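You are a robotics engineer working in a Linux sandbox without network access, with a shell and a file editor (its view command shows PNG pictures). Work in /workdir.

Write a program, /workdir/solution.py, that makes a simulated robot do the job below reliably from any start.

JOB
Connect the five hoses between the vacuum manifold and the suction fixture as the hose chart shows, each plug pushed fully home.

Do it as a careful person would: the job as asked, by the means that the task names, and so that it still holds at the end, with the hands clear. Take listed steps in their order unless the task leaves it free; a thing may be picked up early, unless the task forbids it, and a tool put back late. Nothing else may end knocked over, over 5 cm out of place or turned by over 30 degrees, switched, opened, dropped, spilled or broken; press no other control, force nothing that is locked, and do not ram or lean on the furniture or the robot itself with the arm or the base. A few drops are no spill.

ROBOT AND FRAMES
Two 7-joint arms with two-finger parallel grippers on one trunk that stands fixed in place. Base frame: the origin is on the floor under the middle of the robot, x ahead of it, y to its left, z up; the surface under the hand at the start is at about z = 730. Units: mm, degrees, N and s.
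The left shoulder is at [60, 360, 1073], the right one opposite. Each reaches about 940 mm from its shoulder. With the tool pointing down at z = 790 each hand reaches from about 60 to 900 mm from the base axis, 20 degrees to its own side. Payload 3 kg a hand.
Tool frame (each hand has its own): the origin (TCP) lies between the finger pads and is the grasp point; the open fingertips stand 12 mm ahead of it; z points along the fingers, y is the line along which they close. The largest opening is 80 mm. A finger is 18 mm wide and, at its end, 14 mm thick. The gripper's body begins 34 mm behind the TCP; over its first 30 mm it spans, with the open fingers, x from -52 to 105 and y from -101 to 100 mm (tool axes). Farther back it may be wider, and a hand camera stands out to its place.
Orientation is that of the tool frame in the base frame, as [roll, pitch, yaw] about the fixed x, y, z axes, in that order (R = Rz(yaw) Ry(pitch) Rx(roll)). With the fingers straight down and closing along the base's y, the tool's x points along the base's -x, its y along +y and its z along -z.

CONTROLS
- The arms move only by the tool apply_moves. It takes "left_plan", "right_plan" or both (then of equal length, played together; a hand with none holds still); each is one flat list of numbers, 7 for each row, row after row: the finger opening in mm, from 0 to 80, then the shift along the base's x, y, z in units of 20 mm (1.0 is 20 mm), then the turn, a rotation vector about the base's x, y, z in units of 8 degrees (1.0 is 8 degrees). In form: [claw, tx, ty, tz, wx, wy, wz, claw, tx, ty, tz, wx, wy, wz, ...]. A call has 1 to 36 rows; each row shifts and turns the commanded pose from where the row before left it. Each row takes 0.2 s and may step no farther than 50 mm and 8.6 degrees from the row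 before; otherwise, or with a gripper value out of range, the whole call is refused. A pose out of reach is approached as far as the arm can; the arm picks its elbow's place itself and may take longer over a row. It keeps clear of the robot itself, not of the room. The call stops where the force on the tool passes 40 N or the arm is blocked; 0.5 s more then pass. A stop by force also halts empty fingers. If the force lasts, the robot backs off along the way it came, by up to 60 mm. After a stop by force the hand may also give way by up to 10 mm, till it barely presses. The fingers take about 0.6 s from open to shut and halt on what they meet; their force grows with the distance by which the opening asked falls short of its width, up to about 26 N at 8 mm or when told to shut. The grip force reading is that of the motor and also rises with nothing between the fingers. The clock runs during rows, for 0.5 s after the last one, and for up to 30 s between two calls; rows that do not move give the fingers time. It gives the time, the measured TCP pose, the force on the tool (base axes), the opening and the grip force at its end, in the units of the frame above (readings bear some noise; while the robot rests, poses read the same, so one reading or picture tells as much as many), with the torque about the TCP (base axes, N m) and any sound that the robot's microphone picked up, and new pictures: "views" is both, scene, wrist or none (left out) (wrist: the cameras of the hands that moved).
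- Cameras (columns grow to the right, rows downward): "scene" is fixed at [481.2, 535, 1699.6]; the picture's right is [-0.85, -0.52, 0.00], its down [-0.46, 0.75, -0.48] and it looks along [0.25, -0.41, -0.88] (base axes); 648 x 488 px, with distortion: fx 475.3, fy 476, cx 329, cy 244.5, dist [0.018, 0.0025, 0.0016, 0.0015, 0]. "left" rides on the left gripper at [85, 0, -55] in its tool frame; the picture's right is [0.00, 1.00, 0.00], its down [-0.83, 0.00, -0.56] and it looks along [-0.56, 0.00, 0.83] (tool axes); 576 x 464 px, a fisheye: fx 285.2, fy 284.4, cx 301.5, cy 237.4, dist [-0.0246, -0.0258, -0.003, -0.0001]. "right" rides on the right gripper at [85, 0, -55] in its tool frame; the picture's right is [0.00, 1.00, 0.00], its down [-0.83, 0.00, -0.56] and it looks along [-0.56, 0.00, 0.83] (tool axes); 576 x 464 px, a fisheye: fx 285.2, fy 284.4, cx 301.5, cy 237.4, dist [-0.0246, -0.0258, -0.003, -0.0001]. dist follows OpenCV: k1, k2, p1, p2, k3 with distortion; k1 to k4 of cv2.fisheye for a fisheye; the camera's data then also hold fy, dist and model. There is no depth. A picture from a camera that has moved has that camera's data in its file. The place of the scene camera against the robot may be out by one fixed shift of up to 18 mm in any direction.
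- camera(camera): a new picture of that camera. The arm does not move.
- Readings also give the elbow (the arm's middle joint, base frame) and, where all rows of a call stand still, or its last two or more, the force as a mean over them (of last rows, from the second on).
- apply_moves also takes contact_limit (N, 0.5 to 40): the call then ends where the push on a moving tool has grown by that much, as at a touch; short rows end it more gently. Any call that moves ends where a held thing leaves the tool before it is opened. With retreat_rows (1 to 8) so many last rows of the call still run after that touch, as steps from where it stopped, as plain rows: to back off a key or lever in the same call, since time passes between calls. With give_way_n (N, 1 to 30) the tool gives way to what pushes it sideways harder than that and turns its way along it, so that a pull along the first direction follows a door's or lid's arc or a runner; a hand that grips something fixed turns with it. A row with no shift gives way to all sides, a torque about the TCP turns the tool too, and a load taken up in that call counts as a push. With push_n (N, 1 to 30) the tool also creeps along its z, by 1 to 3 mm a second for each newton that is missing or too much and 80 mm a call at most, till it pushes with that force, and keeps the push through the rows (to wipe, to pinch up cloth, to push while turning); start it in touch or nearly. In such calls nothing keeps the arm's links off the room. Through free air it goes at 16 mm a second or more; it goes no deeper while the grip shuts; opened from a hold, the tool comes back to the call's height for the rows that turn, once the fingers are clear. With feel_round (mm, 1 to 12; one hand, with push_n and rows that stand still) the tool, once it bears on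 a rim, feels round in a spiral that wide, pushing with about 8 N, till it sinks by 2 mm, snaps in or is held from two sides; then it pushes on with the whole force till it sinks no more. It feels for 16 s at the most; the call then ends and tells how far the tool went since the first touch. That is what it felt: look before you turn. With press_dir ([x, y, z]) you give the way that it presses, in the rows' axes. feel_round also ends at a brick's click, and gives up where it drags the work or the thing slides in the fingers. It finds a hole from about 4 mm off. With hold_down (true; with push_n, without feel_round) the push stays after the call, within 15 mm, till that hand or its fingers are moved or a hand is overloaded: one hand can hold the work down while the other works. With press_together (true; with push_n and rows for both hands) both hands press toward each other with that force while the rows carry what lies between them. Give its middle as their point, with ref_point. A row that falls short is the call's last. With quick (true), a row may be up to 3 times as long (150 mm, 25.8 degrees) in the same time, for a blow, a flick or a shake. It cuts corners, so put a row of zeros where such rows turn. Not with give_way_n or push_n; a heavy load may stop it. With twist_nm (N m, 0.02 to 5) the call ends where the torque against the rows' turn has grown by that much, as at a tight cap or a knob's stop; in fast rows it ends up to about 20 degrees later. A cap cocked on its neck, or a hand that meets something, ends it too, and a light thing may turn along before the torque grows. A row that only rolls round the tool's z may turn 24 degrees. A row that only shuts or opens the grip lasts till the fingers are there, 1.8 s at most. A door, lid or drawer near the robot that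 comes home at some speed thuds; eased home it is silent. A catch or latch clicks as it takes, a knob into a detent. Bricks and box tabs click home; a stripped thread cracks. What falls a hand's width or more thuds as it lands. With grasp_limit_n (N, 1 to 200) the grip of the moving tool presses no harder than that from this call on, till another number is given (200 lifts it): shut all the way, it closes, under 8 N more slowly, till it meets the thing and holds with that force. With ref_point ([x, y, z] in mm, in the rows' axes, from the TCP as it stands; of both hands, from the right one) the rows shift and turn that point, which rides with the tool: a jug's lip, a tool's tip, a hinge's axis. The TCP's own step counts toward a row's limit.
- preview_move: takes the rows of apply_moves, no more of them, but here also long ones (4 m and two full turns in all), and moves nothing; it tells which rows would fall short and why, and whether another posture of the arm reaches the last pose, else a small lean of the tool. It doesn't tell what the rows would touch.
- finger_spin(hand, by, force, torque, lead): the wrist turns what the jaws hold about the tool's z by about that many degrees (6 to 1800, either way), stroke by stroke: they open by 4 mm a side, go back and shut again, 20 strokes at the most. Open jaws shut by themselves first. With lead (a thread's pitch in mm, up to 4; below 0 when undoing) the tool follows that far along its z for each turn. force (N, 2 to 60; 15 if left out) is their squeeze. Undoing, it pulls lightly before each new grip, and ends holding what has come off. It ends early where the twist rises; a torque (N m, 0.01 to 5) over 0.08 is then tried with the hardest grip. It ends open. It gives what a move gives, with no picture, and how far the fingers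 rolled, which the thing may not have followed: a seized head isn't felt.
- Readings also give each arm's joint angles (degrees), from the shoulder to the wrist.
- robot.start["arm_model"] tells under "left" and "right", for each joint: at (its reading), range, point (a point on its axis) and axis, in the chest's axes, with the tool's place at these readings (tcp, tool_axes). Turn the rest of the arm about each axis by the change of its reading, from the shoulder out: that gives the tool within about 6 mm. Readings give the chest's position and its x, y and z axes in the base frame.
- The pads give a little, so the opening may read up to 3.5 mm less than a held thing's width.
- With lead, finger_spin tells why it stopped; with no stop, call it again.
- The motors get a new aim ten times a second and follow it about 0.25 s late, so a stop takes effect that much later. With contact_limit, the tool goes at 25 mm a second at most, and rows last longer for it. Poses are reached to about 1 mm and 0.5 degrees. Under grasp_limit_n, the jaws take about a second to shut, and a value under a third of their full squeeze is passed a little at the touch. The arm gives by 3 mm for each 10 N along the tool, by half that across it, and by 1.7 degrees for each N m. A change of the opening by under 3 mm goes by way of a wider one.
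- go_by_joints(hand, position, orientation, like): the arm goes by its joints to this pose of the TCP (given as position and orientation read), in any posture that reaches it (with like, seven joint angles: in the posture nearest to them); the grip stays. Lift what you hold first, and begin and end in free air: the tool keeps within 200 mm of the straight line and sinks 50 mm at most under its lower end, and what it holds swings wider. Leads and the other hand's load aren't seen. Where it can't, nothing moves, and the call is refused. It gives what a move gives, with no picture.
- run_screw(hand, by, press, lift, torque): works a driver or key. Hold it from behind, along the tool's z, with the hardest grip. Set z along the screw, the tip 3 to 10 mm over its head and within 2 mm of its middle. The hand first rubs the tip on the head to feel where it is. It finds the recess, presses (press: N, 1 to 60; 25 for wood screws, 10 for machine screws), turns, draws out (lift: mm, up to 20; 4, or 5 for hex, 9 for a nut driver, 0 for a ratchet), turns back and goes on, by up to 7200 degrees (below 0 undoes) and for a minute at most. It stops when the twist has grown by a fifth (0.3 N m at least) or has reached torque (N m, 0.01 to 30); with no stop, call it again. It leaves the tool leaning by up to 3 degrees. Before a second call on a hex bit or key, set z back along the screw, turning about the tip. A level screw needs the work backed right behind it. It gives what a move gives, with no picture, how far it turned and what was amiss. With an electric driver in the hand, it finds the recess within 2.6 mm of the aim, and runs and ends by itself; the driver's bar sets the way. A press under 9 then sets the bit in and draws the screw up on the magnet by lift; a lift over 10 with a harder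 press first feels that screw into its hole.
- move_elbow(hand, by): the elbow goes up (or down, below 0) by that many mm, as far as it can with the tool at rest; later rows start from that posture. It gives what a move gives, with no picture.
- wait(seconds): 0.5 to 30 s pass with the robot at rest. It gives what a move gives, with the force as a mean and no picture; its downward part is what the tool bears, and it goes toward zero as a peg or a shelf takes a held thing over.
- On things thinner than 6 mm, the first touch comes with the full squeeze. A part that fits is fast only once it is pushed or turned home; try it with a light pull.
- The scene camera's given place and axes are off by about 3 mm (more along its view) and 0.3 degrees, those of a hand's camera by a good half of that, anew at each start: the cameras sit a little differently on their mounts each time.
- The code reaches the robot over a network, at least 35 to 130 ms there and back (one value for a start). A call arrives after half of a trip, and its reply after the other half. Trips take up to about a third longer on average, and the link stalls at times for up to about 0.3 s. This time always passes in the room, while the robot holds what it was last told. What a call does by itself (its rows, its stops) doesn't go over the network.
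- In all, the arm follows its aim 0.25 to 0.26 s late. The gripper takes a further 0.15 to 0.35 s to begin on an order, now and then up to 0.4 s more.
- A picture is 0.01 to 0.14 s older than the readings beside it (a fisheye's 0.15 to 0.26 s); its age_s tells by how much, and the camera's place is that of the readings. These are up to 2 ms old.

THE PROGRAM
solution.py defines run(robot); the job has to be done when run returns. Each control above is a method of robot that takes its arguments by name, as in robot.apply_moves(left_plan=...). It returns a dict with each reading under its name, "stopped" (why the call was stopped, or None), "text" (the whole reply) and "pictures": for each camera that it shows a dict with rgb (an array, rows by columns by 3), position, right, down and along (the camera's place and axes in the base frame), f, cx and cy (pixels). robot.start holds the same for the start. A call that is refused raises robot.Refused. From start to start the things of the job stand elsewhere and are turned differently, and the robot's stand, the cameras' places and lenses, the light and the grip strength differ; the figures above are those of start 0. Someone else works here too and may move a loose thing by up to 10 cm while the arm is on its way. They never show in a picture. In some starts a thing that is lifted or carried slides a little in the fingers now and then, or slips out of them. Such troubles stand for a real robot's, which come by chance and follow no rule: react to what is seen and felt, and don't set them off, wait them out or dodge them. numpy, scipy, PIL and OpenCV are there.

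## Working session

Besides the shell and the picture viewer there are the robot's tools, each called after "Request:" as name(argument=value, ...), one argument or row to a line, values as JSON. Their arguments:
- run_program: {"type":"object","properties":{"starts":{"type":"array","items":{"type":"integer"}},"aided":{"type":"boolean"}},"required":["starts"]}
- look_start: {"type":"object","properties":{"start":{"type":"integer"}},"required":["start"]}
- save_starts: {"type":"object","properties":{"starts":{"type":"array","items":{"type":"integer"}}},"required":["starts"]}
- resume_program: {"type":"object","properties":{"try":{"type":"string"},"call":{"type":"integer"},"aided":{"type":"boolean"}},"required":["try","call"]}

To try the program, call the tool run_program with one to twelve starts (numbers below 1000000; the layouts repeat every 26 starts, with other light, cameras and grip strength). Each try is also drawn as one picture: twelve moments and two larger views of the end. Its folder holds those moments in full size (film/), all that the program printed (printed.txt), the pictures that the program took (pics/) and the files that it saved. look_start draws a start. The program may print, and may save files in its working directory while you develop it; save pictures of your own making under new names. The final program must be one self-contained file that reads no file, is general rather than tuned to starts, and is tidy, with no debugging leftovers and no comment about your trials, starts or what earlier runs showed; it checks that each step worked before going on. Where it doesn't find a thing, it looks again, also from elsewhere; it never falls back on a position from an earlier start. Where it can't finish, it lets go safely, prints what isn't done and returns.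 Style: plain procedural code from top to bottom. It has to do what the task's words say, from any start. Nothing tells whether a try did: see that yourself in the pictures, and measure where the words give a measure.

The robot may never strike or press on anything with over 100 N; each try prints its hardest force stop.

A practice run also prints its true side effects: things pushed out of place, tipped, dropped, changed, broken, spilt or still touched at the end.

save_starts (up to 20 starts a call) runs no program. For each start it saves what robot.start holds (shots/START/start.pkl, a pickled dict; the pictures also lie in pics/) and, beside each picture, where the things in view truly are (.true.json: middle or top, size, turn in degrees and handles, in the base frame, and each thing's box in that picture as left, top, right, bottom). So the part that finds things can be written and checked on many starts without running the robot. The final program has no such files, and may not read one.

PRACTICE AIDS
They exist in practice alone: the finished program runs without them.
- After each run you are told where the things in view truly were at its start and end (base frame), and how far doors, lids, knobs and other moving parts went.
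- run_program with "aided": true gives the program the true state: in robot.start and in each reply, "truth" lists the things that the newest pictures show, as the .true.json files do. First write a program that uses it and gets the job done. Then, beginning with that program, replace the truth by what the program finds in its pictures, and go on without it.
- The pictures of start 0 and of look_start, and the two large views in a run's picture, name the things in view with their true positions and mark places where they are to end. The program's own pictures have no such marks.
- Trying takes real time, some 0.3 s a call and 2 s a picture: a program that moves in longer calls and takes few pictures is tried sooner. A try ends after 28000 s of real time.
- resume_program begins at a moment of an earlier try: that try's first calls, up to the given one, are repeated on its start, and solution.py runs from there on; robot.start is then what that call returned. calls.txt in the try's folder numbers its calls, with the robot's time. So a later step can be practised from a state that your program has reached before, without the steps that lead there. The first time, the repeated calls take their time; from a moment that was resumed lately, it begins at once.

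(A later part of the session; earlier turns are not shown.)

```bash
cd /workdir && cat src/g_act.py src/h_main.py
```

```text
# ---------------------------------------------------------------- handling

def let_go(robot, hand):
    """Open the fingers and rise straight up, opening them wider on the way so that no hose stays caught."""
    set_opening(robot, hand, max(arms[hand]["opening"], 25.0))
    shift(robot, hand, 30.0 * UP, step=16.0)
    arms[hand]["opening"] = 50.0
    shift(robot, hand, max(TRAVEL_HEIGHT - height_of(arms[hand]["aim"]), 0.0) * UP)


def lower(robot, hand, place, yaw, tilt):
    """Bring the hand down to a pose, the last of the way slowly and no farther than a light touch."""
    move(robot, hand, [(place + 26.0 * UP, yaw, tilt)], step=25.0, settle=2)
    move(robot, hand, [(place, yaw, tilt)], step=3.0, contact_limit=6.0)


def take(robot, grip):
    """Lower the fingers round the thing and shut them. True if they hold something of its width."""
    hand, place, pose = grip["hand"], grip["place"], (grip["yaw"], grip["tilt"])
    arms[hand]["opening"] = grip["opening"]
    if move(robot, hand, [(at_height(place, 140.0), *pose)]):
        lower(robot, hand, place, *pose)
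        if arms[hand]["at"][2] < place[2] + 3.5 and grip["widths"][0] < set_opening(robot, hand, 0.0) < grip["widths"][1]:
            return True
    let_go(robot, hand)
    return False


def carry(robot, goals, height, **options):
    """Lift what the hands hold and take it over their (place, yaw) goals, turning only away from the blocks.

    True if they got there and still hold it. A hand that has lost its hold rises out of the way.
    """
    def away(place):
        distance, sideways, _ = on_bench(place)
        return bench_point(max(distance, 115.0), sideways, height)

    paths = {}
    for hand, (goal, yaw) in goals.items():
        start, start_yaw, tilt = arms[hand]["aim"], arms[hand]["yaw"], arms[hand]["tilt"]
        paths[hand] = [(at_height(start, height), start_yaw, tilt), (away(start), start_yaw, tilt),
                       (away(goal), yaw, tilt), (at_height(goal, height), yaw, tilt)]
    arrived = move_hands(robot, paths, step=25.0, **options)
    empty = [hand for hand in goals if not holding(hand)]
    for hand in empty:
        let_go(robot, hand)
    return arrived and not empty


def set_down(robot, hands):
    """Lay down what these hands still hold, where it is, and let go."""
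    hands = [hand for hand in hands if holding(hand)]
    for hand in hands:
        arm = arms[hand]
        lower(robot, hand, at_height(arm["aim"], tip_height(arm["tilt"]) + 7.0), arm["yaw"], arm["tilt"])
    for hand in hands:
        let_go(robot, hand)


def aimed_anew(views, end, grip):
    """The grip, set right by the close views; None if it is no longer to be had."""
    colour, grips = end["colour"], []
    if grip["length"] < SLEEVE_HALF:
        plug = locate_plug(views, end["plug"])
        if plug:
            grips = pinch_grips(mark_plugs(near_map(views, plug["place"], height_of(plug["place"]))), plug)
    else:
        found = locate_hose(views, colour, grip["spot"], grip["yaw"])
        if found:
            spot, yaw = found
            near = mark_plugs(near_map(views, spot, height_of(spot)))
            for along in (0.0, 8.0, -8.0, 16.0, -16.0):
                grips += straddles(near, colour, spot + along * heading(yaw), yaw, grip["length"])
    grips = [new for new in grips if new["hand"] == grip["hand"] and abs(new["yaw"] - grip["yaw"]) < 45.0]
    return min(grips, key=lambda new: new["shared"], default=None)


def shift_hose(robot, moves):
    """Take a hose by one or two grips and lay it down at their goals. With plugs seated, a light tug ends the move."""
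    goals, height = {}, 0.0
    for end, planned, goal, yaw in moves:
        hand = planned["hand"]
        make_room(robot, hand, [planned["place"], goal])
        views = close_look(robot, planned)
        grip = views and aimed_anew(views, end, planned)
        if not grip or not take(robot, grip):
            missed.append((hand, end["colour"], planned["place"]))
            for other in goals:
                let_go(robot, other)
            return
        goals[hand] = (goal, yaw)
        height = max(height, 30.0 + 25.0 * len(moves) + 0.33 * min(grip["length"], 200.0), height_of(grip["place"]) + 30.0)
    if not carry(robot, goals, height, **({"contact_limit": 5.0} if seated else {})):
        missed.extend((planned["hand"], end["colour"], planned["place"]) for end, planned, _, _ in moves)
    set_down(robot, goals)


def regrip(robot, grip, goal, yaw):
    """Take a pinched plug to a free place and grip it firmly there, without letting it go. True if that worked."""
    hand = grip["hand"]
    if not carry(robot, {hand: (goal, yaw)}, max(50.0, height_of(grip["place"]) + 30.0)):
        set_down(robot, [hand])
        return False
    lower(robot, hand, at_height(goal, tip_height(0) + 6.5), yaw, 0.0)
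    set_opening(robot, hand, 2 * SLEEVE_RADIUS + 3.5)
    place = at_height(goal + (grip["length"] - GRIP_BEHIND) * heading(yaw), tip_height(GRIP_TILT))
    move(robot, hand, [(place + 5.0 * UP, yaw, GRIP_TILT)], settle=2)
    move(robot, hand, [(place, yaw, GRIP_TILT)], step=2.0, contact_limit=6.0)
    if arms[hand]["at"][2] < place[2] + 3.0 and 12.0 < set_opening(robot, hand, 0.0) < 17.5:
        return True
    let_go(robot, hand)
    return False


def pick_up(robot, table, end):
    """Get the plug firmly between the fingers while it lies level on the table. True if that worked."""
    hand = end["grip"]["hand"]
    make_room(robot, hand, [end["place"], port_of(*end["key"])])
    views = close_look(robot, end["grip"])
    plug = views and locate_plug(views, end["plug"])
    grip = plug and lifting_grip(mark_plugs(near_map(views, plug["place"], height_of(plug["place"]))), plug, [hand], end["side"])
    if not grip:
        return False
    if grip["tilt"] == GRIP_TILT:
        return take(robot, grip)
    goal = regrip_goal(table, end, grip)
    if not goal or not take(robot, grip):
        return False
    return regrip(robot, grip, *goal)


def push(robot, hand, side, **options):
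    """Push the held plug at the block. Gives whether it sank in, and whether it snapped."""
    reply = robot.apply_moves(**{hand + "_plan": [0.0] * 35}, push_n=15.0, press_dir=heading(bench[side]["yaw"]).tolist(), **options)
    take_reading(hand, reply, True)
    snapped = "snap" in str(reply.get("heard", ""))
    return snapped or "sank" in str(reply["stopped"]), snapped


def push_again(robot, hand, side, colour, gap):
    """Grip a plug afresh where it stands in its port, which lets it come level, and push it to the bottom."""
    yaw = bench[side]["yaw"]
    place = port_of(side, colour) - (SLEEVE_HALF + GRIP_BEHIND + gap) * heading(yaw) + (tip_height(GRIP_TILT) - SLEEVE_RADIUS) * UP
    set_opening(robot, hand, GRIP_OPENING + 2.0)
    if np.linalg.norm(arms[hand]["aim"] - place) > 20.0:
        make_room(robot, hand, [place])
        travel(robot, {hand: (place + 60.0 * UP, yaw, GRIP_TILT)})
        lower(robot, hand, place, yaw, GRIP_TILT)
    else:
        move(robot, hand, [(place, yaw, GRIP_TILT)], step=3.0, contact_limit=6.0)
    if 12.0 < set_opening(robot, hand, 0.0) < 17.5:
        if gap > 2.5:
            push(robot, hand, side, feel_round=1.0)
        push(robot, hand, side)


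def plug_in(robot, hand, side, colour):
    """Push the held plug into its port and let go of it there. False if it did not go in."""
    arm, yaw = arms[hand], bench[side]["yaw"]
    ahead = heading(yaw)
    touch = port_of(side, colour) - (TIP_END + GRIP_BEHIND) * ahead + arm["over_axis"] * UP
    make_room(robot, hand, [touch])
    if not carry(robot, {hand: (touch - 20.0 * ahead, yaw)}, CARRY_HEIGHT):
        return False
    for radius in (4.0, 7.0):
        move(robot, hand, [(touch - 20.0 * ahead, yaw, GRIP_TILT)], step=12.0, settle=3)
        move(robot, hand, [(touch - 5.0 * ahead, yaw, GRIP_TILT)], step=4.0, contact_limit=5.0)
        if not holding(hand):
            break
        sank, snapped = push(robot, hand, side, feel_round=radius)
        if sank and (arm["at"] - touch) @ ahead > 5.0:
            if snapped:
                push(robot, hand, side)
            else:
                push_again(robot, hand, side, colour, 5.0)
            let_go(robot, hand)
            seated[side, colour] = None
            return True
        shift(robot, hand, -((arm["at"] - touch) @ ahead + 20.0) * ahead, step=8.0)
    if not holding(hand):
        let_go(robot, hand)
    return False


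def put_back(robot, taken):
    """Lay the plugs that the hands still hold in front of the loops, with the hose slack."""
    goals = {}
    for hand, end in taken.items():
        if holding(hand):
            side = end["side"]
            anchored = (OTHER[side], end["colour"]) in seated
            sideways = on_bench(port_of(OTHER[side], end["colour"]))[1] + SIDE[side] * 330.0 if anchored else SIDE[side] * 250.0
            goals[hand] = (bench_point(290.0, sideways, 0.0), bench["yaw"] + SIDE[side] * 75.0)
    if goals:
        carry(robot, goals, CARRY_HEIGHT)
    set_down(robot, goals)


def connect(robot, table, ends):
    """Take up these ends of a hose, one in each hand, and plug them in."""
    taken = {}
    for end in sorted(ends, key=lambda end: end["grip"]["tilt"]):
        hand = end["grip"]["hand"]
        if not pick_up(robot, table, end):
            missed.append((hand, end["colour"], end["place"]))
            for other in taken:
                let_go(robot, other)
            return
        arms[hand]["over_axis"] = height_of(arms[hand]["at"]) - SLEEVE_RADIUS
        taken[hand] = end
    places = {hand: on_bench(port_of(*end["key"]))[1] for hand, end in taken.items()}
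    if len(taken) == 2:
        places["right"] = min(places["right"], places["left"] - HANDS_APART)
    going = carry(robot, {hand: (bench_point(115.0, places[hand], 0.0), bench["yaw"]) for hand in taken}, CARRY_HEIGHT)
    for hand in sorted(taken):
        going = going and holding(hand) and plug_in(robot, hand, *taken[hand]["key"])
    put_back(robot, taken)


# ---------------------------------------------------------------- the job

def check_ports(robot):
    """See which plugs are in their ports, and push home any that stand off or have crept out. Gives those that are home."""
    for round_ in range(4):
        gaps, known = port_gaps(robot), dict(seated)
        short = [key for key, gap in gaps.items() if gap > HOME_GAP or known.get(key) is not None and gap > known[key] + 0.8]
        seated.clear()
        seated.update({key: None if key in short else gap if known.get(key) is None else known[key] for key, gap in gaps.items()})
        if not short or round_ == 3:
            return set(gaps) - set(short)
        for side, colour in short:
            push_again(robot, side, side, colour, gaps[side, colour])
            let_go(robot, side)


def describe_hoses(table, ends, tries):
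    """The loose hoses, each with its ends, the grips (if any) that would connect them and the hoses that lie over it."""
    for end in ends:
        side, hands = end["side"], [end["side"]]
        if (OTHER[side], end["colour"]) in seated and within_reach(OTHER[side], port_of(*end["key"]), bench["yaw"], GRIP_TILT) is not None:
            hands.append(OTHER[side])
        end["grip"] = end["plug"] and lifting_grip(table, end["plug"], hands, side)
    colours = [colour for colour in COLOURS if any(end["colour"] == colour for end in ends)]
    hoses = {}
    for colour in colours:
        own = [end for end in ends if end["colour"] == colour]
        cramped = len(own) == 2 and on_bench(own[0]["place"])[1] - on_bench(own[1]["place"])[1] < HANDS_APART
        hoses[colour] = dict(ends=own, tries=tries.get(colour, 0), cramped=cramped,
                             under={other: place for end in own for other, place in crossings(table, end, colours).items()},
                             unready=sum(not end["grip"] for end in own) + cramped,
                             hemmed=any(too_near(end["place"]) > 10.0 and not end["grip"] for end in own),
                             distance=on_bench(own[0]["line"])[0].mean())
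    return hoses


def in_the_way(hose, colour):
    """Whether a hose would be hard to get at once the one of that colour is connected. After many tries it is let be."""
    return (hose["hemmed"] and hose["tries"] < 12
            or hose["tries"] < 5 and any(under_loop(colour, end["place"]) > 15.0 for end in hose["ends"]))


def to_shift(hoses, colour):
    """The hoses that have to be shifted before this one is connected, from the top and the front of the pile."""
    needed = [other for other, hose in hoses.items() if (hose["unready"] if other == colour else in_the_way(hose, colour))]
    on_top = [other for other, hose in hoses.items() if other not in needed and not hose["under"] and hose["tries"] < 3
              and any(other in hoses[low]["under"] for low in needed)]
    return sorted(needed + on_top, key=lambda other: 250.0 * len(hoses[other]["under"]) + 30.0 * hoses[other]["tries"] - hoses[other]["distance"])


def trouble(hoses, colour):
    """How much has to be done before a hose can be connected, and how much lifting it would disturb."""
    hose, queue = hoses[colour], to_shift(hoses, colour)
    moves = (sum(1.0 + 0.7 * bool(hoses[other]["under"]) for other in queue) + 1.7 * len(set(hose["under"]) - set(queue))
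             + 0.3 * max(hose["tries"] - 4, 0) - 3.0 * (len(hose["ends"]) == 1))
    return ONE_MOVE * moves + 0.3 * hose["distance"]


def next_step(table, hoses, anyhow):
    """What to do next: (colour, moves) to shift a hose, (colour, None) to connect it, or None.

    A poor shift is made only if nothing better is at hand. With anyhow, a hose is connected as far as that can be had.
    """
    at_edge = [colour for colour, hose in hoses.items() if near_edge(hose["ends"][0]["line"]).max() > 60.0 and hose["tries"] < 12]
    order, poor = sorted(hoses, key=lambda colour: trouble(hoses, colour)), []
    for colour in order:
        queue = to_shift(hoses, colour)
        for other in at_edge + queue:
            plan = plan_shift(table, hoses, other, queue + [colour])
            if plan and (plan[0] < 2.5 * ONE_MOVE or hoses[other]["hemmed"] or other in at_edge):
                return other, plan[1]
            if plan:
                poor.append((plan[0] + trouble(hoses, colour), other, plan[1]))
        if not queue:
            return colour, None
    if poor:
        return min(poor, key=lambda option: option[0])[1:]
    return next(((colour, None) for colour in order if anyhow and any(end["grip"] for end in hoses[colour]["ends"])), None)


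def run(robot):
    wake_arms(robot)
    seated.clear()
    missed.clear()
    labels = measure_blocks(robot)
    if labels is None or not read_chart(robot, labels):
        print("Not done: no hose is connected, since the ports or the chart could not be read.")
        return
    wanted, home, tries, idle = set(product(HANDS, COLOURS)), set(), {}, 0
    for _ in range(MAX_STEPS):
        table, ends = survey(robot, idle)
        hoses = describe_hoses(table, ends, tries)
        step = next_step(table, hoses, idle >= 2)
        if step is None:
            missed.clear()
            idle += 1
            if idle > 4:
                break
            continue
        (colour, moves), idle = step, 0
        tries[colour] = hoses[colour]["tries"] + 1
        if moves:
            shift_hose(robot, moves)
        else:
            connect(robot, table, [end for end in hoses[colour]["ends"] if end["grip"]][:1 if hoses[colour]["cramped"] else 2])
        if seated:
            home = check_ports(robot)
        if set(seated) == wanted:
            break
    travel(robot, {hand: survey_pose(hand) for hand in HANDS})
    for side, colour in sorted(wanted - home):
        print(f"Not done: the {colour} hose is not fully connected to the {'manifold' if side == 'left' else 'fixture'}.")
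```

```bash
cd /workdir && cat src/d_table.py dbg.py
```

```text
# ---------------------------------------------------------------- what lies on the table

def block_frame(hand, points):
    """Depth behind the block's face, way to the left of its middle and height over the table."""
    block = bench[hand]
    offset = np.asarray(points) - block["middle"]
    return np.stack([offset @ heading(block["yaw"]), offset @ heading(block["yaw"] + 90.0), offset[..., 2] + PORT_HEIGHT], -1)


def behind_furniture(eye, points):
    """Whether the way from the eye to each point runs through the blocks or what stands by them."""
    hidden = np.zeros(points.shape[:-1], bool)
    for hand in HANDS:
        start = block_frame(hand, eye)
        way = block_frame(hand, points) - start + 1e-6
        for low, high in FURNITURE[hand]:
            first, second = (np.subtract(low, 4.0) - start) / way, (np.add(high, 4.0) - start) / way
            enter, leave = np.minimum(first, second).max(-1), np.maximum(first, second).min(-1)
            hidden |= (enter < leave) & (enter < 1) & (leave > 0)
    return hidden


def table_map(views, corner, size, height=SLEEVE_RADIUS):
    """A plan of the table at a height, 1 mm to a cell, with each cell from the view that sees it most steeply."""
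    corner = np.array([corner[0], corner[1], bench["table"] + height])
    points = plane_grid(corner, heading(90.0), heading(0.0), np.arange(0, size[1] + 3, 3), np.arange(0, size[0] + 3, 3))
    shade, steepest, source = np.zeros((*size, 3), np.float32), np.zeros(size, np.float32), np.zeros(size, np.uint8)
    for number, view in enumerate(views):
        pixels = enlarged(project(view, points), 3, size)
        seen = in_clear_view(view, pixels) & (enlarged(behind_furniture(view["eye"], points), 3, size) < 0.5)
        raw = sample(view["tints"], pixels)
        coarse = np.where(seen[::5, ::5, None], raw[::5, ::5], 0)
        ground = enlarged(ndimage.median_filter(coarse, (11, 11, 1)), 5, size)
        seen &= ndimage.minimum_filter(np.hypot(ground[..., 0], ground[..., 1]) < 0.2, 9)
        steepness = seen * enlarged(unit(view["eye"] - points)[..., 2], 3, size)
        better = steepness > np.maximum(steepest, 0.35)
        shade[better], steepest[better], source[better] = (raw - ground)[better], steepness[better], number
    layers = colour_shares(shade)
    return dict(layers, corner=corner, seen=(steepest > 0).astype(np.float32), source=source,
                eyes=[view["eye"] for view in views], anything=reduce(np.maximum, layers.values()))


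def lookup(table, layer, points):
    """Values of one layer of the plan at points; 0 off the plan."""
    cells = np.moveaxis(np.asarray(points)[..., :2] - table["corner"][:2], -1, 0)
    return ndimage.map_coordinates(table[layer], cells.reshape(2, -1), order=1).reshape(cells.shape[1:])


def strip(place, yaw, along, across):
    """A level grid of points about a place, so far along the yaw and so far to the left of it."""
    yaw = np.asarray(yaw, float)[..., None, None]
    return (np.asarray(place)[..., None, None, :] + np.asarray(along, float)[:, None, None] * heading(yaw)
            + np.asarray(across, float)[None, :, None] * heading(yaw + 90.0))


def fit_plug(table, colour, place):
    """Place, yaw and likeness (0 to 1) of the plug whose sleeve lies about there."""
    along, across = np.arange(-24.0, 24.1, 1.5), np.arange(-13.5, 13.6, 1.5)
    sight = place - table["eyes"][table["source"][tuple((place - table["corner"])[:2].astype(int))]]
    sight /= -sight[2]

    def outline(yaw):
        slant = np.abs([sight @ heading(yaw), sight @ heading(yaw + 90.0)])
        width = SLEEVE_RADIUS * np.hypot(1, slant[1])
        length = SLEEVE_HALF + SLEEVE_RADIUS * slant[0] * np.sqrt(np.clip(1 - (across / width) ** 2, 0, 1))
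        inside = np.minimum(length - np.abs(along)[:, None], width - np.abs(across))
        return 1 / (1 + np.exp(-inside / 0.9))

    weight = np.where((np.abs(along)[:, None] > SLEEVE_HALF + 1) & (np.abs(across) < 6), 0.3, 1.0)

    def errors(x):
        found = lookup(table, colour, strip([x[0], x[1], 0.0], x[2], along, across))
        return (weight * (found - outline(x[2]))).ravel()

    yaw = min(np.arange(0.0, 180.0, 15.0), key=lambda yaw: np.sum(errors([*place[:2], yaw]) ** 2))
    fit = least_squares(lambda x: errors(x + [*place[:2], yaw]), np.zeros(3), diff_step=None, x_scale=[1, 1, 4], max_nfev=25,
                        jac=lambda x: np.stack([errors(x + [*place[:2], yaw] + step) - errors(x + [*place[:2], yaw] - step)
                                                for step in np.eye(3) / 2], -1))
    place, yaw = place + [fit.x[0], fit.x[1], 0.0], yaw + fit.x[2]
    behind = [lookup(table, colour, strip(place, side, np.arange(-60, -33, 3), np.arange(-12, 13, 2))).max(1).mean()
              + 0.5 * lookup(table, "brass", strip(place, side, np.arange(24, 29, 2), [-2, 0, 2])).mean()
              for side in (yaw, yaw + 180.0)]
    likeness = 1 - np.sum(fit.fun ** 2) / np.sum(outline(yaw) ** 2)
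    return dict(colour=colour, place=place, yaw=float(wrap(yaw + 180.0 * (behind[1] > behind[0]))), likeness=likeness)


def disc(size):
    return cv2.getStructuringElement(cv2.MORPH_ELLIPSE, (size, size))


def find_plugs(table, colour):
    """The plugs of that colour on the plan, the clearest first."""
    filled = cv2.filter2D(table[colour], -1, disc(17) / disc(17).sum())
    plugs = []
    for _ in range(5):
        row, column = np.unravel_index(filled.argmax(), filled.shape)
        if filled[row, column] < 0.5:
            break
        plug = fit_plug(table, colour, table["corner"] + [row, column, 0])
        cv2.circle(filled, (int(column), int(row)), 24, 0, -1)
        if plug["likeness"] > 0.66 and all(np.linalg.norm(plug["place"] - other["place"]) > 14 for other in plugs):
            plugs.append(plug)
    return sorted(plugs, key=lambda plug: -plug["likeness"])


def trace_hose(table, colour, start, yaw, length=HOSE_LENGTH):
    """Points every 10 mm along the hose that leaves start toward yaw, as far as it can be followed."""
    table["ridge"] = cv2.GaussianBlur(table[colour], (0, 0), 1.5)
    paths, yaws, scores = np.array([[start]], float), np.array([yaw], float), np.zeros(1)
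    bends = np.arange(-24.0, 24.1, 4.0)
    best, best_score = paths[0], 0.0
    for _ in range(int(length / 10)):
        bent = yaws[:, None] + bends
        ahead = paths[:, -1, None, None] + heading(bent)[:, :, None] * np.array([3.3, 6.7, 10.0])[:, None]
        gain = lookup(table, "ridge", ahead).mean(2) - 0.25 * lookup(table, "seen", ahead).mean(2) - 0.05
        totals = scores[:, None] + gain - 0.3 * (bends / 24.0) ** 2
        order = np.argsort(-totals.ravel())
        ends = ahead[:, :, -1].reshape(-1, 3)
        _, first = np.unique(np.round(np.c_[ends[order, :2] / 2.0, bent.ravel()[order] / 8.0]), axis=0, return_index=True)
        keep = order[np.sort(first)[:60]]
        paths = np.concatenate([paths[keep // len(bends)], ends[keep, None]], 1)
        yaws, scores = bent.ravel()[keep], totals.ravel()[keep]
        if scores[0] > best_score:
            best, best_score = paths[0], scores[0]
        elif scores[0] < best_score - 2.5:
            break
    return best


def longest_piece(table, colour):
    """The hose of that colour, followed from its longest visible piece; None if there is none."""
    labels, _ = ndimage.label(table[colour] > 0.5)
    spans = [np.hypot(rows.stop - rows.start, columns.stop - columns.start) for rows, columns in ndimage.find_objects(labels)]
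    if max(spans, default=0) < 70:
        return None
    cells = np.argwhere(labels == 1 + np.argmax(spans))
    seed = table["corner"] + [*cells[len(cells) // 2], 0]
    yaws = np.arange(0.0, 180.0, 10.0)
    yaw = yaws[lookup(table, colour, strip(seed, yaws, np.arange(-20, 21, 4), [0])).sum((1, 2)).argmax()]
    return np.vstack([trace_hose(table, colour, seed, yaw)[:0:-1], trace_hose(table, colour, seed, yaw + 180.0)])


def draw_plug(layer, table, plug, value, width):
    cells = strip(plug["place"], plug["yaw"], [BARB_END + 3, TIP_END - 3], [0])[:, 0] - table["corner"]
    cv2.line(layer, *(tuple(int(round(v)) for v in cell[1::-1]) for cell in cells), value, width)


def mark_plugs(table):
    """Add to a plan its plugs by colour, and a layer of what stands higher than a hose."""
    table["plugs"] = {colour: find_plugs(table, colour) for colour in COLOURS}
    table["bulky"] = cv2.morphologyEx((table["anything"] > 0.5).astype(np.float32), cv2.MORPH_OPEN, disc(15))
    for plug in sum(table["plugs"].values(), []):
        draw_plug(table["bulky"], table, plug, 1.0, 8)
    return table


def port_of(side, colour):
    return port_places(bench[side])[bench["chart"][side][colour]]


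def lengthened(path, count):
    """The path, carried straight on till it has that many points."""
    return np.vstack([path, path[-1] + np.arange(1, count - len(path) + 1)[:, None] * 10.0 * unit(path[-1] - path[-4])])


def loose_ends(table, colour):
    """The ends of a hose that are not seated.

    Each has its side, its plug (None if unseen) and a line of points, 10 mm apart, from sleeve to sleeve.
    """
    sides = [side for side in HANDS if (side, colour) not in seated]
    count = int(SPAN / 10) + 1
    ends = []
    for plug in table["plugs"][colour] if sides else []:
        body = strip(plug["place"], plug["yaw"], [0.0, -10.0, -20.0], [0.0])[:, 0]
        path = np.vstack([body[:2], trace_hose(table, colour, body[2], plug["yaw"] + 180.0)])
        if len(path) > 5 and len(ends) < len(sides):
            ends.append(dict(plug=plug, path=path, line=lengthened(path, count)))
    if len(ends) < len(sides):
        path = ends[0]["path"] if ends else longest_piece(table, colour)
        if path is None or len(path) < 6:
            return []
        paths = [path[::-1]] if ends else [path, path[::-1]]
        if len(sides) == 1:
            paths = [max(paths, key=lambda path: np.linalg.norm(path[0] - port_of(OTHER[sides[0]], colour)))]
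        hidden = max(count - len(path), 0) if ends else 2
        ends += [dict(plug=None, line=lengthened(lengthened(path[::-1], len(path) + hidden)[::-1], count)[:count]) for path in paths]
    ends.sort(key=lambda end: -on_bench(end["line"][0])[1])
    return [dict(colour=colour, side=side, key=(side, colour), plug=end["plug"], line=end["line"], place=end["line"][0])
            for end, side in zip(ends, sides)]


def crossings(table, end, colours):
    """For each of these colours whose hose lies over this end's part of its own, the place where it does."""
    steps = np.r_[0.0:1.1:0.2, 2.8:36.0:0.2]
    points = np.stack([np.interp(steps, np.arange(len(end["line"])), values) for values in end["line"].T], -1)
    covered = lookup(table, end["colour"], points) < 0.3
    over = {colour: covered * lookup(table, colour, points) for colour in colours if colour != end["colour"]}
    return {colour: points[shares.argmax()] for colour, shares in over.items() if shares.max() > 0.6}


def seat_gap(view, side, colour):
    """How far the sleeve of a plug in its port stands off the face, or None if no plug is seen there."""
    port, yaw = port_of(side, colour), bench[side]["yaw"]
    distances = np.arange(14.0, 52.0, 0.25)
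    shade = sample(view["tints"], project(view, strip(port, yaw + 180.0, distances, np.arange(-14.0, 14.1, 0.25))))
    around = sample(view["tints"], project(view, strip(port, yaw + 180.0, np.arange(10, 90, 2), np.arange(-35, 36, 2))))
    shares = colour_shares(shade - np.median(around, (0, 1)))
    sight = (port - view["eye"]) / (view["eye"] - port)[2]
    widths = 0.25 * np.maximum(shares[colour], shares["brass"]).sum(1) / np.hypot(1, sight @ heading(yaw + 90.0))
    wide = widths > 12.0
    if wide.sum() < 40 or wide[-1]:
        return None
    return distances[np.nonzero(wide)[0][-1]] - 2 * SLEEVE_HALF
import pickle as _pk, time as _tm, traceback as _tb
_RF=[None]; _LOG=[]; _N=[0]; _OUT=[]; _T=[0]; _TRUTH={}; _STATE={}
def _p(*a):
    _OUT.append(' '.join(str(x) for x in a)); open('trace.txt','w').write('\n'.join(_OUT)+'\n')
def _r(v,n=0): return np.round(np.asarray(v,float),n).astype(float if n else int).tolist()
def _b(p,n=0): return _r(on_bench(p),n)
class _Robot:
    def __init__(s,r): s.r=r; s.start=r.start; s.n=0; s.last=None; s.Refused=r.Refused
    def __getattr__(s,k):
        def f(**a):
            s.n+=1
            try: s.last=r=getattr(s.r,k)(**a)
            except Exception as e: _RF[0]=str(e)[:150]; raise
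            _T[0]=(s.n,s.last.get('t'))
            if k!='camera':
                with open('moves.txt','a') as fh:
                    for h in HANDS:
                        if h+'_plan' in a or a.get('hand')==h:
                            print(s.n,r.get('t'),k[:5],h[0],len(a.get(h+'_plan',[]))//7,_r(r[h+'_position']),round(arms[h]['yaw']),round(arms[h]['tilt']),'J',_r(r[h+'_joint angles']),'E',_r(r[h+'_elbow']),(r['stopped'] or '')[:90],file=fh)
            return s.last
        return f
_look=look
def look(robot,hand):
    v=_look(robot,hand); _TRUTH[len(_LOG)]=robot.last.get('truth'); _LOG.append((hand,{k:(cv2.imencode('.png',x)[1] if k=='rgb' else x) for k,x in v.items() if k!='tints'},arms[hand]['at'],arms[hand]['at_axes'])); return v
_tr=take_reading
def take_reading(hand,reply,resume):
    miss=np.linalg.norm(measured_pose(hand,reply)[0]-arms[hand]['aim']) if 'aim' in arms[hand] else 0
    _tr(hand,reply,resume); st=reply.get('stopped') or ''
    if (st or miss>8 or reply.get('heard')) and 'origin' in bench:
        st=st.split(': ',1)[-1][:60].replace('the force on the tool changed by as much as was asked','touch').split(';')[0]
        _p('     .',hand,_b(arms[hand]['at'],1),st or ('SHORT %.0f'%miss if miss>8 else ''),*[v for k,v in reply.items() if 'heard' in k or 'went' in k],'F',_r(reply[hand+'_force']),'o',reply[hand+'_opening'])
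_sv=survey
def survey(robot,variant):
    n=len(_LOG); c=_T[0]; t=_sv(robot,variant); _N[0]+=1; _p('SURVEY',_N[0],'view',n,'n',len(_LOG)-n,'call,t',c); return t
_ns=next_step
def next_step(table,hoses,anyhow):
    _STATE[_N[0]]=(dict(seated),{c:h['tries'] for c,h in hoses.items()},list(missed),anyhow)
    _p('  ends',' '.join(e['side'][0]+e['colour'][0]+('?' if not e['plug'] else '-' if not e['grip'] else '' if e['grip']['tilt'] else '^')+'(%d,%d)'%tuple(_b(e['place'])[:2]) for h in hoses.values() for e in h['ends']),' '.join(k[0]+'<'+''.join(c[0] for c in h['under']) for k,h in hoses.items() if h['under']))
    _PL.clear(); r=_ns(table,hoses,anyhow)
    if _PL: _p(' plans',*_PL)
    if r is None: _p(' IDLE')
    return r
_ps=plan_shift; _PL=[]
def plan_shift(table,hoses,colour,waiting):
    r=_ps(table,hoses,colour,waiting); _PL.append(colour[0]+'/'+waiting[-1][0]+':'+('%d'%r[0] if r else 'none')); return r
_cn=connect
def connect(robot,table,chosen):
    _p(' connect',chosen[0]['colour'],[(e['side'],e['grip']['hand'],_r(e['grip']['yaw'])) for e in chosen]); _cn(robot,table,chosen)
_sh=shift_hose
def shift_hose(robot,moves):
    for end,grip,goal,yaw in moves:
        _p(' shift' if len(moves)==1 else ' lift',end['side'][0]+end['colour'][0],grip['hand'][0].upper(),'len',int(grip['length']),'open',grip['opening'],_b(grip['place']),_r(grip['yaw']),'to',_b(goal)[:2],_r(yaw),'SHARED'*grip['shared'])
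    _sh(robot,moves)
_sw=swing
def swing(robot,hand,*a):
    r=_sw(robot,hand,*a)
    if not r: _p('   NOSWING',hand,_b(a[0]),_r(a[1:]),_RF[0])
    return r
_lp=locate_plug
def locate_plug(views,plug):
    r=_lp(views,plug); _p('   located view',len(_LOG)-2,r and (_b(r['place'],1),'moved',_r((r['place']-plug['place'])[:2],1),_r(wrap(r['yaw']-plug['yaw'])))); return r
_lh=locate_hose
def locate_hose(views,colour,spot,yaw):
    r=_lh(views,colour,spot,yaw); _p('   located view',len(_LOG)-2,r and (_b(r[0],1),'moved',_r((r[0]-spot)[:2],1),_r(wrap(r[1]-yaw)))); return r
_aa=aimed_anew
def aimed_anew(views,end,grip):
    r=_aa(views,end,grip)
    if not r: _p('   NOAIM')
    return r
_pu_=pick_up
def pick_up(robot,table,end):
    r=_pu_(robot,table,end)
    if not r: _p('   NOPICK',end['key'])
    return r
_tk=take
def take(robot,grip):
    r=_tk(robot,grip); _p('   take',grip['hand'],r,'tilt',grip['tilt'],'h',_b(grip['place'],1)[2],_SH[0]); _SH[0]=None; return r
_SH=[None]
_so=set_opening
def set_opening(robot,hand,o):
    r=_so(robot,hand,o)
    if o==0: _SH[0]=('shut',r,'at',_b(arms[hand]['at'],1))
    return r
_rg=regrip
def regrip(robot,grip,goal,yaw):
    r=_rg(robot,grip,goal,yaw); _p('   regrip',r,_b(goal)[:2],_r(yaw),_SH[0]); return r
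_pi=plug_in
def plug_in(robot,hand,side,colour):
    r=_pi(robot,hand,side,colour); _p('   plug_in',side,colour,r); return r
_pa=push_again
def push_again(robot,hand,side,colour,gap):
    r=_pa(robot,hand,side,colour,gap); _p('   AGAIN',side,colour,gap,_SH[0]); return r
_pg=port_gaps
def port_gaps(robot):
    r=_pg(robot); _p('  gaps view',len(_LOG)-2,' '.join(f'{s[0]}{c[0]}:{g}' for (s,c),g in r.items()),*['LOST %s %s'%k for k in seated if k not in r],*['NEW %s %s'%k for k in r if k not in seated]); return r
_fb=fit_blocks
def fit_blocks(b,v):
    r=_fb(b,v); _p('fit',r); return r
_run=run
def run(robot):
    try: _run(_Robot(robot)); _p('END',_T[0],'rss',__import__('resource').getrusage(0).ru_maxrss//1024)
    except Exception: _p('CRASH',_tb.format_exc()); raise
    finally:
        _pk.dump((_LOG,bench,{h:(arms[h]['mount'],arms[h]['wood']) for h in HANDS}),open('log.pkl','wb')); _pk.dump((_TRUTH,_STATE),open('truth.pkl','wb'))
MAX_STEPS=30
```

```bash
cd /workdir && cat src/b_ports.py src/c_chart.py t6.py tr.sh st.py; nproc; free -g
```

```text
# ---------------------------------------------------------------- the port blocks

def port_places(block):
    """The five ports of a block, from left to right."""
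    return block["middle"] + np.arange(2, -3, -1)[:, None] * PORT_PITCH * heading(block["yaw"] + 90.0)


def ring_candidates(view):
    """Places at port height where the view shows a brass ring on a grey face."""
    shade = view["tints"]
    labels, _ = ndimage.label(shade[..., 0] - shade[..., 1] > -0.1)
    found = []
    for number, box in enumerate(ndimage.find_objects(labels), 1):
        rows, columns = np.nonzero(labels[box] == number)
        if not 20 <= len(rows) <= 3000:
            continue
        pixels = np.c_[columns + box[1].start, rows + box[0].start]
        ray = rays(view, pixels.mean(0))
        if ray[2] > -0.1 or ray[0] < 0.1:
            continue
        middle = view["eye"] + ray * (TABLE_GUESS + PORT_HEIGHT - view["eye"][2]) / ray[2]
        fan = rays(view, pixels)
        on_face = view["eye"] + fan * ((middle[0] - view["eye"][0]) / np.maximum(fan[:, 0], 0.01))[:, None]
        spread = np.sqrt(np.abs(np.linalg.eigvalsh(np.cov(on_face[:, 1:].T))))
        if spread[0] > 0.36 * RING_RADIUS and spread[1] < 0.75 * RING_RADIUS:
            found.append(middle)
    return found


def rows_of_five(rings):
    """Blocks, from left to right, that explain five evenly spaced rings each."""
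    rings = np.array(rings).reshape(-1, 3)
    rows = []
    for a in rings:
        for b in rings:
            if abs(np.linalg.norm(a - b) - 4 * PORT_PITCH) < 12 and a[1] - b[1] > 3 * PORT_PITCH:
                block = dict(middle=(a + b) / 2, yaw=float(yaw_of(a - b)) - 90.0)
                miss = np.linalg.norm(port_places(block)[:, None] - rings, axis=2).min(1)
                if miss.max() < 9:
                    rows.append((miss.sum(), block))
    blocks = []
    for _, block in sorted(rows, key=lambda row: row[0]):
        if all(np.linalg.norm(block["middle"] - other["middle"]) > 2 * BLOCK_HALF for other in blocks):
            blocks.append(block)
    return sorted(blocks[:2], key=lambda block: -block["middle"][1])


def ring_pixel(view, place, yaw):
    """Pixel of the centre of the port ring near a place, or None if it is not seen whole."""
    across, scale, reach = heading(yaw - 90.0), 0.25, 10.0
    steps = np.arange(-14.0 - reach, 14.0 + reach + 0.1, scale)
    pixels = project(view, plane_grid(place, across, -UP, steps, steps))
    inner = pixels[40:-40, 40:-40]
    if not in_clear_view(view, inner).all() or np.ptp(inner[len(inner) // 2], axis=0).max() < 16:
        return None
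    patch = np.log(sample(view["rgb"], pixels).astype(np.float32) + 8)
    radius = np.hypot(*np.meshgrid(steps[40:-40], steps[40:-40])).astype(np.float32)
    hole, disc = (1 / (1 + np.exp((edge - radius) / 0.7)) for edge in (4.5, RING_RADIUS))
    match = (cv2.matchTemplate(patch[..., 0], hole, cv2.TM_CCOEFF_NORMED)
             + cv2.matchTemplate(patch[..., 2], disc, cv2.TM_CCOEFF_NORMED)) / 2
    row, column = np.unravel_index(match.argmax(), match.shape)
    if match[row, column] < 0.65 or not (0 < row < len(match) - 1 and 0 < column < len(match) - 1):
        return None
    offset = []
    for (before, peak, after), index in ((match[row, column - 1:column + 2], column), (match[row - 1:row + 2, column], row)):
        offset.append((index + 0.5 * (before - after) / (before - 2 * peak + after)) * scale - reach)
    return project(view, place + offset[0] * across - offset[1] * UP)


def fit_blocks(blocks, views):
    """Fit the blocks and both camera mounts to the rings in (hand, view) pairs; gives the pixel error."""
    def unpack(x):
        return ([dict(middle=np.array([x[3 * i], x[3 * i + 1], x[6]]), yaw=x[3 * i + 2]) for i in (0, 1)],
                {"left": x[7:13], "right": x[13:19]})

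    def errors(x):
        fitted, mounts = unpack(x)
        places = np.vstack([port_places(block) for block in fitted])
        misses = [(project(remount(view, mounts[hand]), places[ports]) - pixels).ravel() / 0.3
                  for hand, view, ports, pixels in seen]
        return np.concatenate(misses + [x[7:] / np.tile([2.0, 2.0, 2.0, 0.25, 0.25, 0.25], 2)])

    x = np.r_[[value for block in blocks for value in (*block["middle"][:2], block["yaw"])],
              blocks[0]["middle"][2], np.zeros(12)]
    for _ in range(2):
        blocks, mounts = unpack(x)
        seen = []
        for hand, view in views:
            view = remount(view, mounts[hand])
            pixels = [ring_pixel(view, place, block["yaw"]) for block in blocks for place in port_places(block)]
            ports = [i for i, pixel in enumerate(pixels) if pixel is not None]
            if ports:
                seen.append((hand, view, ports, np.array([pixels[i] for i in ports])))
        if any(sum(len(s[2]) for s in seen if s[0] == hand) < 10 for hand in HANDS):
            return None
        fit = least_squares(errors, x, loss="soft_l1", f_scale=2.0)
        x = fit.x
    blocks, mounts = unpack(x)
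    for hand, block in zip(HANDS, blocks):
        arms[hand]["mount"] = mounts[hand]
        bench[hand] = block
    bench["table"] = x[6] - PORT_HEIGHT
    bench["origin"] = (blocks[0]["middle"] + blocks[1]["middle"]) / 2 - PORT_HEIGHT * UP
    bench["yaw"] = (blocks[0]["yaw"] + blocks[1]["yaw"]) / 2
    return 0.3 * np.sqrt(np.mean(fit.fun[:-12] ** 2))


def find_blocks(robot):
    """Rough places of both blocks, looking from several poses until they are seen."""
    rings = []
    for x, y, z in ((520, 200, 270), (440, 260, 300), (580, 150, 230), (480, 330, 330)):
        move_hands(robot, {hand: [(np.array([x, 50.0 + SIDE[hand] * y, TABLE_GUESS + z]), 0.0, 10.0)] for hand in HANDS}, settle=2)
        for hand in HANDS:
            rings += ring_candidates(look(robot, hand))
        blocks = rows_of_five(rings)
        if len(blocks) == 2:
            return blocks
    return None


def measure_blocks(robot):
    """Find the ports and calibrate the hand cameras on them. Gives the labels over the ports, or None."""
    blocks = find_blocks(robot)
    views = []
    for higher in (0.0, 25.0, 55.0) if blocks else ():
        for hand, block in zip(HANDS, blocks):
            other = OTHER[hand]
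            aside = blocks[HANDS.index(other)]["middle"] + [-150.0, SIDE[other] * 200.0, 280.0]
            move(robot, other, [(aside, 0.0, 0.0)])
            for yaw, tilt, distance, height in ((-20, 30, 65, 85), (45, 10, 110, 115), (0, -20, 70, 115), (-45, 15, 130, 110)):
                yaw = block["yaw"] + SIDE[hand] * yaw
                place = block["middle"] - distance * heading(yaw) + (height + higher) * UP
                move(robot, hand, [(place, yaw, tilt)], settle=3)
                views.append((hand, look(robot, hand)))
        error = fit_blocks(blocks, views)
        if error is not None and error < 0.8:
            corrected = [remount(view, arms[hand]["mount"]) for hand, view in views]
            labels = {hand: [port_label(bench[hand], place, corrected) for place in port_places(bench[hand])] for hand in HANDS}
            if all(label is not None for hand in HANDS for label in labels[hand]):
                return labels
    return None


# ---------------------------------------------------------------- the chart

def glyph(ink, box):
    """The ink in a box, scaled to a fixed height and made ready for correlation."""
    rows, columns = box
    scale = (rows.stop - rows.start) / 32.0
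    v, u = np.mgrid[-19.5:20, -13.5:14]
    pixels = np.stack([(columns.start + columns.stop - 1) / 2 + u * scale, (rows.start + rows.stop - 1) / 2 + v * scale], -1)
    shape = cv2.GaussianBlur(sample(ink, pixels), (0, 0), 0.8)
    return unit((shape - shape.mean()).ravel())


def ink_marks(rgb, window):
    """How dark each pixel is against its surroundings, and the boxes of the dark marks."""
    grey = rgb.astype(np.float32).mean(2) + 1
    ink = 1 - grey / cv2.morphologyEx(grey, cv2.MORPH_CLOSE, np.ones((window, window), np.uint8))
    return ink, ndimage.find_objects(ndimage.label(ink > 0.33)[0])


def port_label(block, place, views):
    """The glyph printed above a port, from the view that shows it largest."""
    points = plane_grid(place, heading(block["yaw"] - 90.0), -UP, np.arange(-14, 14.1, 0.5), np.arange(-38.5, -12.4, 0.5))
    best, largest = None, 0.0
    for view in views:
        pixels = project(view, points)
        size = abs(np.linalg.det([pixels[0, -1] - pixels[0, 0], pixels[-1, 0] - pixels[0, 0]]))
        if size > largest and in_clear_view(view, pixels).all():
            ink, boxes = ink_marks(sample(view["rgb"], pixels), 25)
            boxes = [box for box in boxes if 30 < box[0].stop - box[0].start < 50]
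            if len(boxes) == 1:
                best, largest = glyph(ink, boxes[0]), size
    return best


def chart_rows(view):
    """For each hose colour the two glyphs at the ends of its bar on the chart, or None."""
    wall = bench["origin"] + 300.0 * heading(bench["yaw"])
    points = plane_grid(wall, heading(bench["yaw"] - 90.0), -UP, np.arange(-550, 354, 4.0), np.arange(-600, -36, 4.0))
    pixels = enlarged(project(view, points), 5, (700, 1125))
    clear = in_clear_view(view, pixels)
    shares = colour_shares(sample(view["tints"], pixels))
    bars = {}
    for colour in COLOURS[:4]:
        boxes = ndimage.find_objects(ndimage.label((shares[colour] > 0.6) & clear)[0])
        boxes = [box for box in boxes if box[1].stop - box[1].start > max(100, 4 * (box[0].stop - box[0].start))]
        if len(boxes) != 1:
            return None
        bars[colour] = [(boxes[0][0].start + boxes[0][0].stop) / 2, boxes[0][0].stop - boxes[0][0].start,
                        boxes[0][1].start, boxes[0][1].stop]
    _, height, left, right = np.median(list(bars.values()), 0)
    ink, boxes = ink_marks(sample(view["rgb"], pixels), 31)
    boxes = [box for box in boxes if 0.8 < (box[0].stop - box[0].start) / height < 1.4
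             and box[1].stop - box[1].start < height and clear[box].all()]
    reach = 0.35 * (right - left)
    columns = ([box for box in boxes if left - reach < box[1].stop < left],
               [box for box in boxes if right < box[1].start < right + reach])
    if any(len(column) != len(COLOURS) for column in columns):
        return None
    rows = {}
    for first, second in zip(*columns):
        level = (first[0].start + first[0].stop) / 2
        named = [colour for colour, bar in bars.items() if abs(bar[0] - level) < height / 2]
        rows[named[0] if named else "white"] = (glyph(ink, first), glyph(ink, second))
    return rows if len(rows) == len(COLOURS) else None


def match_chart(rows, labels):
    """For each hand and colour the port whose label the chart names, or None if that is in doubt."""
    best, best_score = None, 0.6
    for columns in ((0, 1), (1, 0)):
        chart, score = {}, 1.0
        for hand, column in zip(HANDS, columns):
            likeness = np.array([[rows[colour][column] @ label for label in labels[hand]] for colour in COLOURS])
            colours, ports = linear_sum_assignment(-likeness)
            chart[hand] = {COLOURS[c]: int(p) for c, p in zip(colours, ports)}
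            score = min(score, likeness[colours, ports].min())
        if score > best_score:
            best, best_score = chart, score
    return best


def read_chart(robot, labels):
    """Read the chart by matching its glyphs with the labels over the ports. True if that worked."""
    travel(robot, {hand: survey_pose(hand) for hand in HANDS})
    for distance, sideways, height in ((0, 150, 400), (40, 90, 430), (40, 210, 380), (130, 150, 470)):
        travel(robot, {"left": (bench_point(distance, sideways, height), bench["yaw"] - 12.0, 48.0)}, settle=2)
        rows = chart_rows(look(robot, "left"))
        bench["chart"] = rows and match_chart(rows, labels)
        if bench["chart"]:
            return True
    return False

exec(open('dev.py').read())
import time
_ps=plan_shift
def plan_shift(table,hoses,colour,waiting):
    r=_ps(table,hoses,colour,waiting); print(colour[0]+'/'+waiting[-1][0]+':'+('%d'%r[0] if r else 'none'),end=' '); return r
def show(views,tries={},label='',sc=2.8,anyhow=False):
    table=mark_plugs(table_map(views,bench["origin"][:2]-[530.0,600.0],(730,1300)))
    for h in HANDS: arms[h].update(opening=22.)
    t=time.time(); ends=[e for c in COLOURS for e in loose_ends(table,c)]; hoses=describe_hoses(table,ends,tries); st=next_step(table,hoses,anyhow)
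    im=ortho(views,sc,label); P=lambda p:opx(p,sc)
    for e in ends:
        cv2.circle(im,P(e['place']),9,(255,0,255) if not e['plug'] else (255,0,0) if not e['grip'] else (0,120,0) if e['grip']['tilt'] else (255,140,0),1)
    for h in hoses.values():
        for c,p in h['under'].items(): cv2.circle(im,P(p),3,(0,0,0),1)
    if st and st[1]:
        for e,g,goal,yaw in st[1]: cv2.arrowedLine(im,P(g['place']),P(goal),(0,0,0),1,tipLength=0.1)
        af=dragged(e,g,goal[None])[0][0] if len(st[1])==1 else [m[2] for m in st[1]]
        cv2.polylines(im,[np.array([P(p) for p in af])],False,PAL[e['colour']],1)
        for k in (0,-1): cv2.circle(im,P(af[k]),4,PAL[e['colour']],-1)
    elif st:
        for e in hoses[st[0]]['ends']: cv2.circle(im,P(e['place']),13,(0,0,0),2)
    return im,time.time()-t,len(ends)
if __name__=='__main__':
    ims=[]
    for s in range(26):
        V=first_survey(s)
        if s==15:
            for v in V: arms[v['hand']]['wood']=wood_colour(v); v['tints']=tints(v['rgb'],arms[v['hand']]['wood'])
        im,t,n=show(V,label=s); im=im[:175].copy(); cv2.putText(im,str(s),(3,20),0,0.7,(0,0,0),2); ims.append(im); print(s,round(t,1),n,end=' | ')
    mont(ims,4,'v/a.png')
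#!/bin/bash
# tr.sh RUN FROM TO : compact trace
grep -v "touch\|ends\|plug_in.*True\|take.*True\|located view [0-9]* (" runs/$1/trace.txt | grep -v "sank.*snap" | sed 's/SURVEY \([0-9]*\).*/#\1/; s/ open 2[02].0//; s/[(),'"'"']//g; s/ F \[.*//; s/gaps view [0-9]*/gaps/; s/it sank and bears again or is held from two sides/nosnap/; s/the force on the tool passed its limit at 40 N the readings/40N/' | tr '\n' ' ' | sed 's/  */ /g; s/ #/\n#/g' | awk -v a=${2:-1} -v b=${3:-99} '{n=substr($1,2)+0} n>=a&&n<=b' | cut -c1-${4:-260}; echo
import sys,glob,re,os
for d in sorted(sum((glob.glob(f'runs/{a}_start*') for a in sys.argv[1:]),[]),key=lambda d:int(d.split('start')[1])):
    if not os.path.exists(d+'/trace.txt'): print(d,'no trace',os.listdir(d)); continue
    t=open(d+'/trace.txt').read(); c=lambda p:len(re.findall(p,t))
    g=re.findall(r'gaps view \d+ (.*)',t); G=[float(x) for x in re.findall(r':(-?[\d.]+)',g[-1])] if g else []
    k=dict(steps=c('SURVEY'),shift=c(' shift'),conn=c(' connect'),takeF=c(r'take \w+ False'),noaim=c('NOAIM'),nopick=c('NOPICK'),regr=c('regrip True'),regrF=c('regrip False'),inF=c('plug_in .* False'),again=c('AGAIN'),N40=c('passed its'),short=c('SHORT'),slip=c('left the'),lost=c('LOST'),new=c('NEW'),idle=c('IDLE'),noplan=c('noplan'),shared=c('SHARED'))
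    print(d[5:],' '.join(f'{a}={b}' for a,b in k.items() if b),'|',len(G),G and (min(G),max(G)),'CRASH'*c('CRASH'))
2
               total        used        free      shared  buff/cache   available
Mem:               3           0           3           0           0           3
Swap:              0           0           0
```

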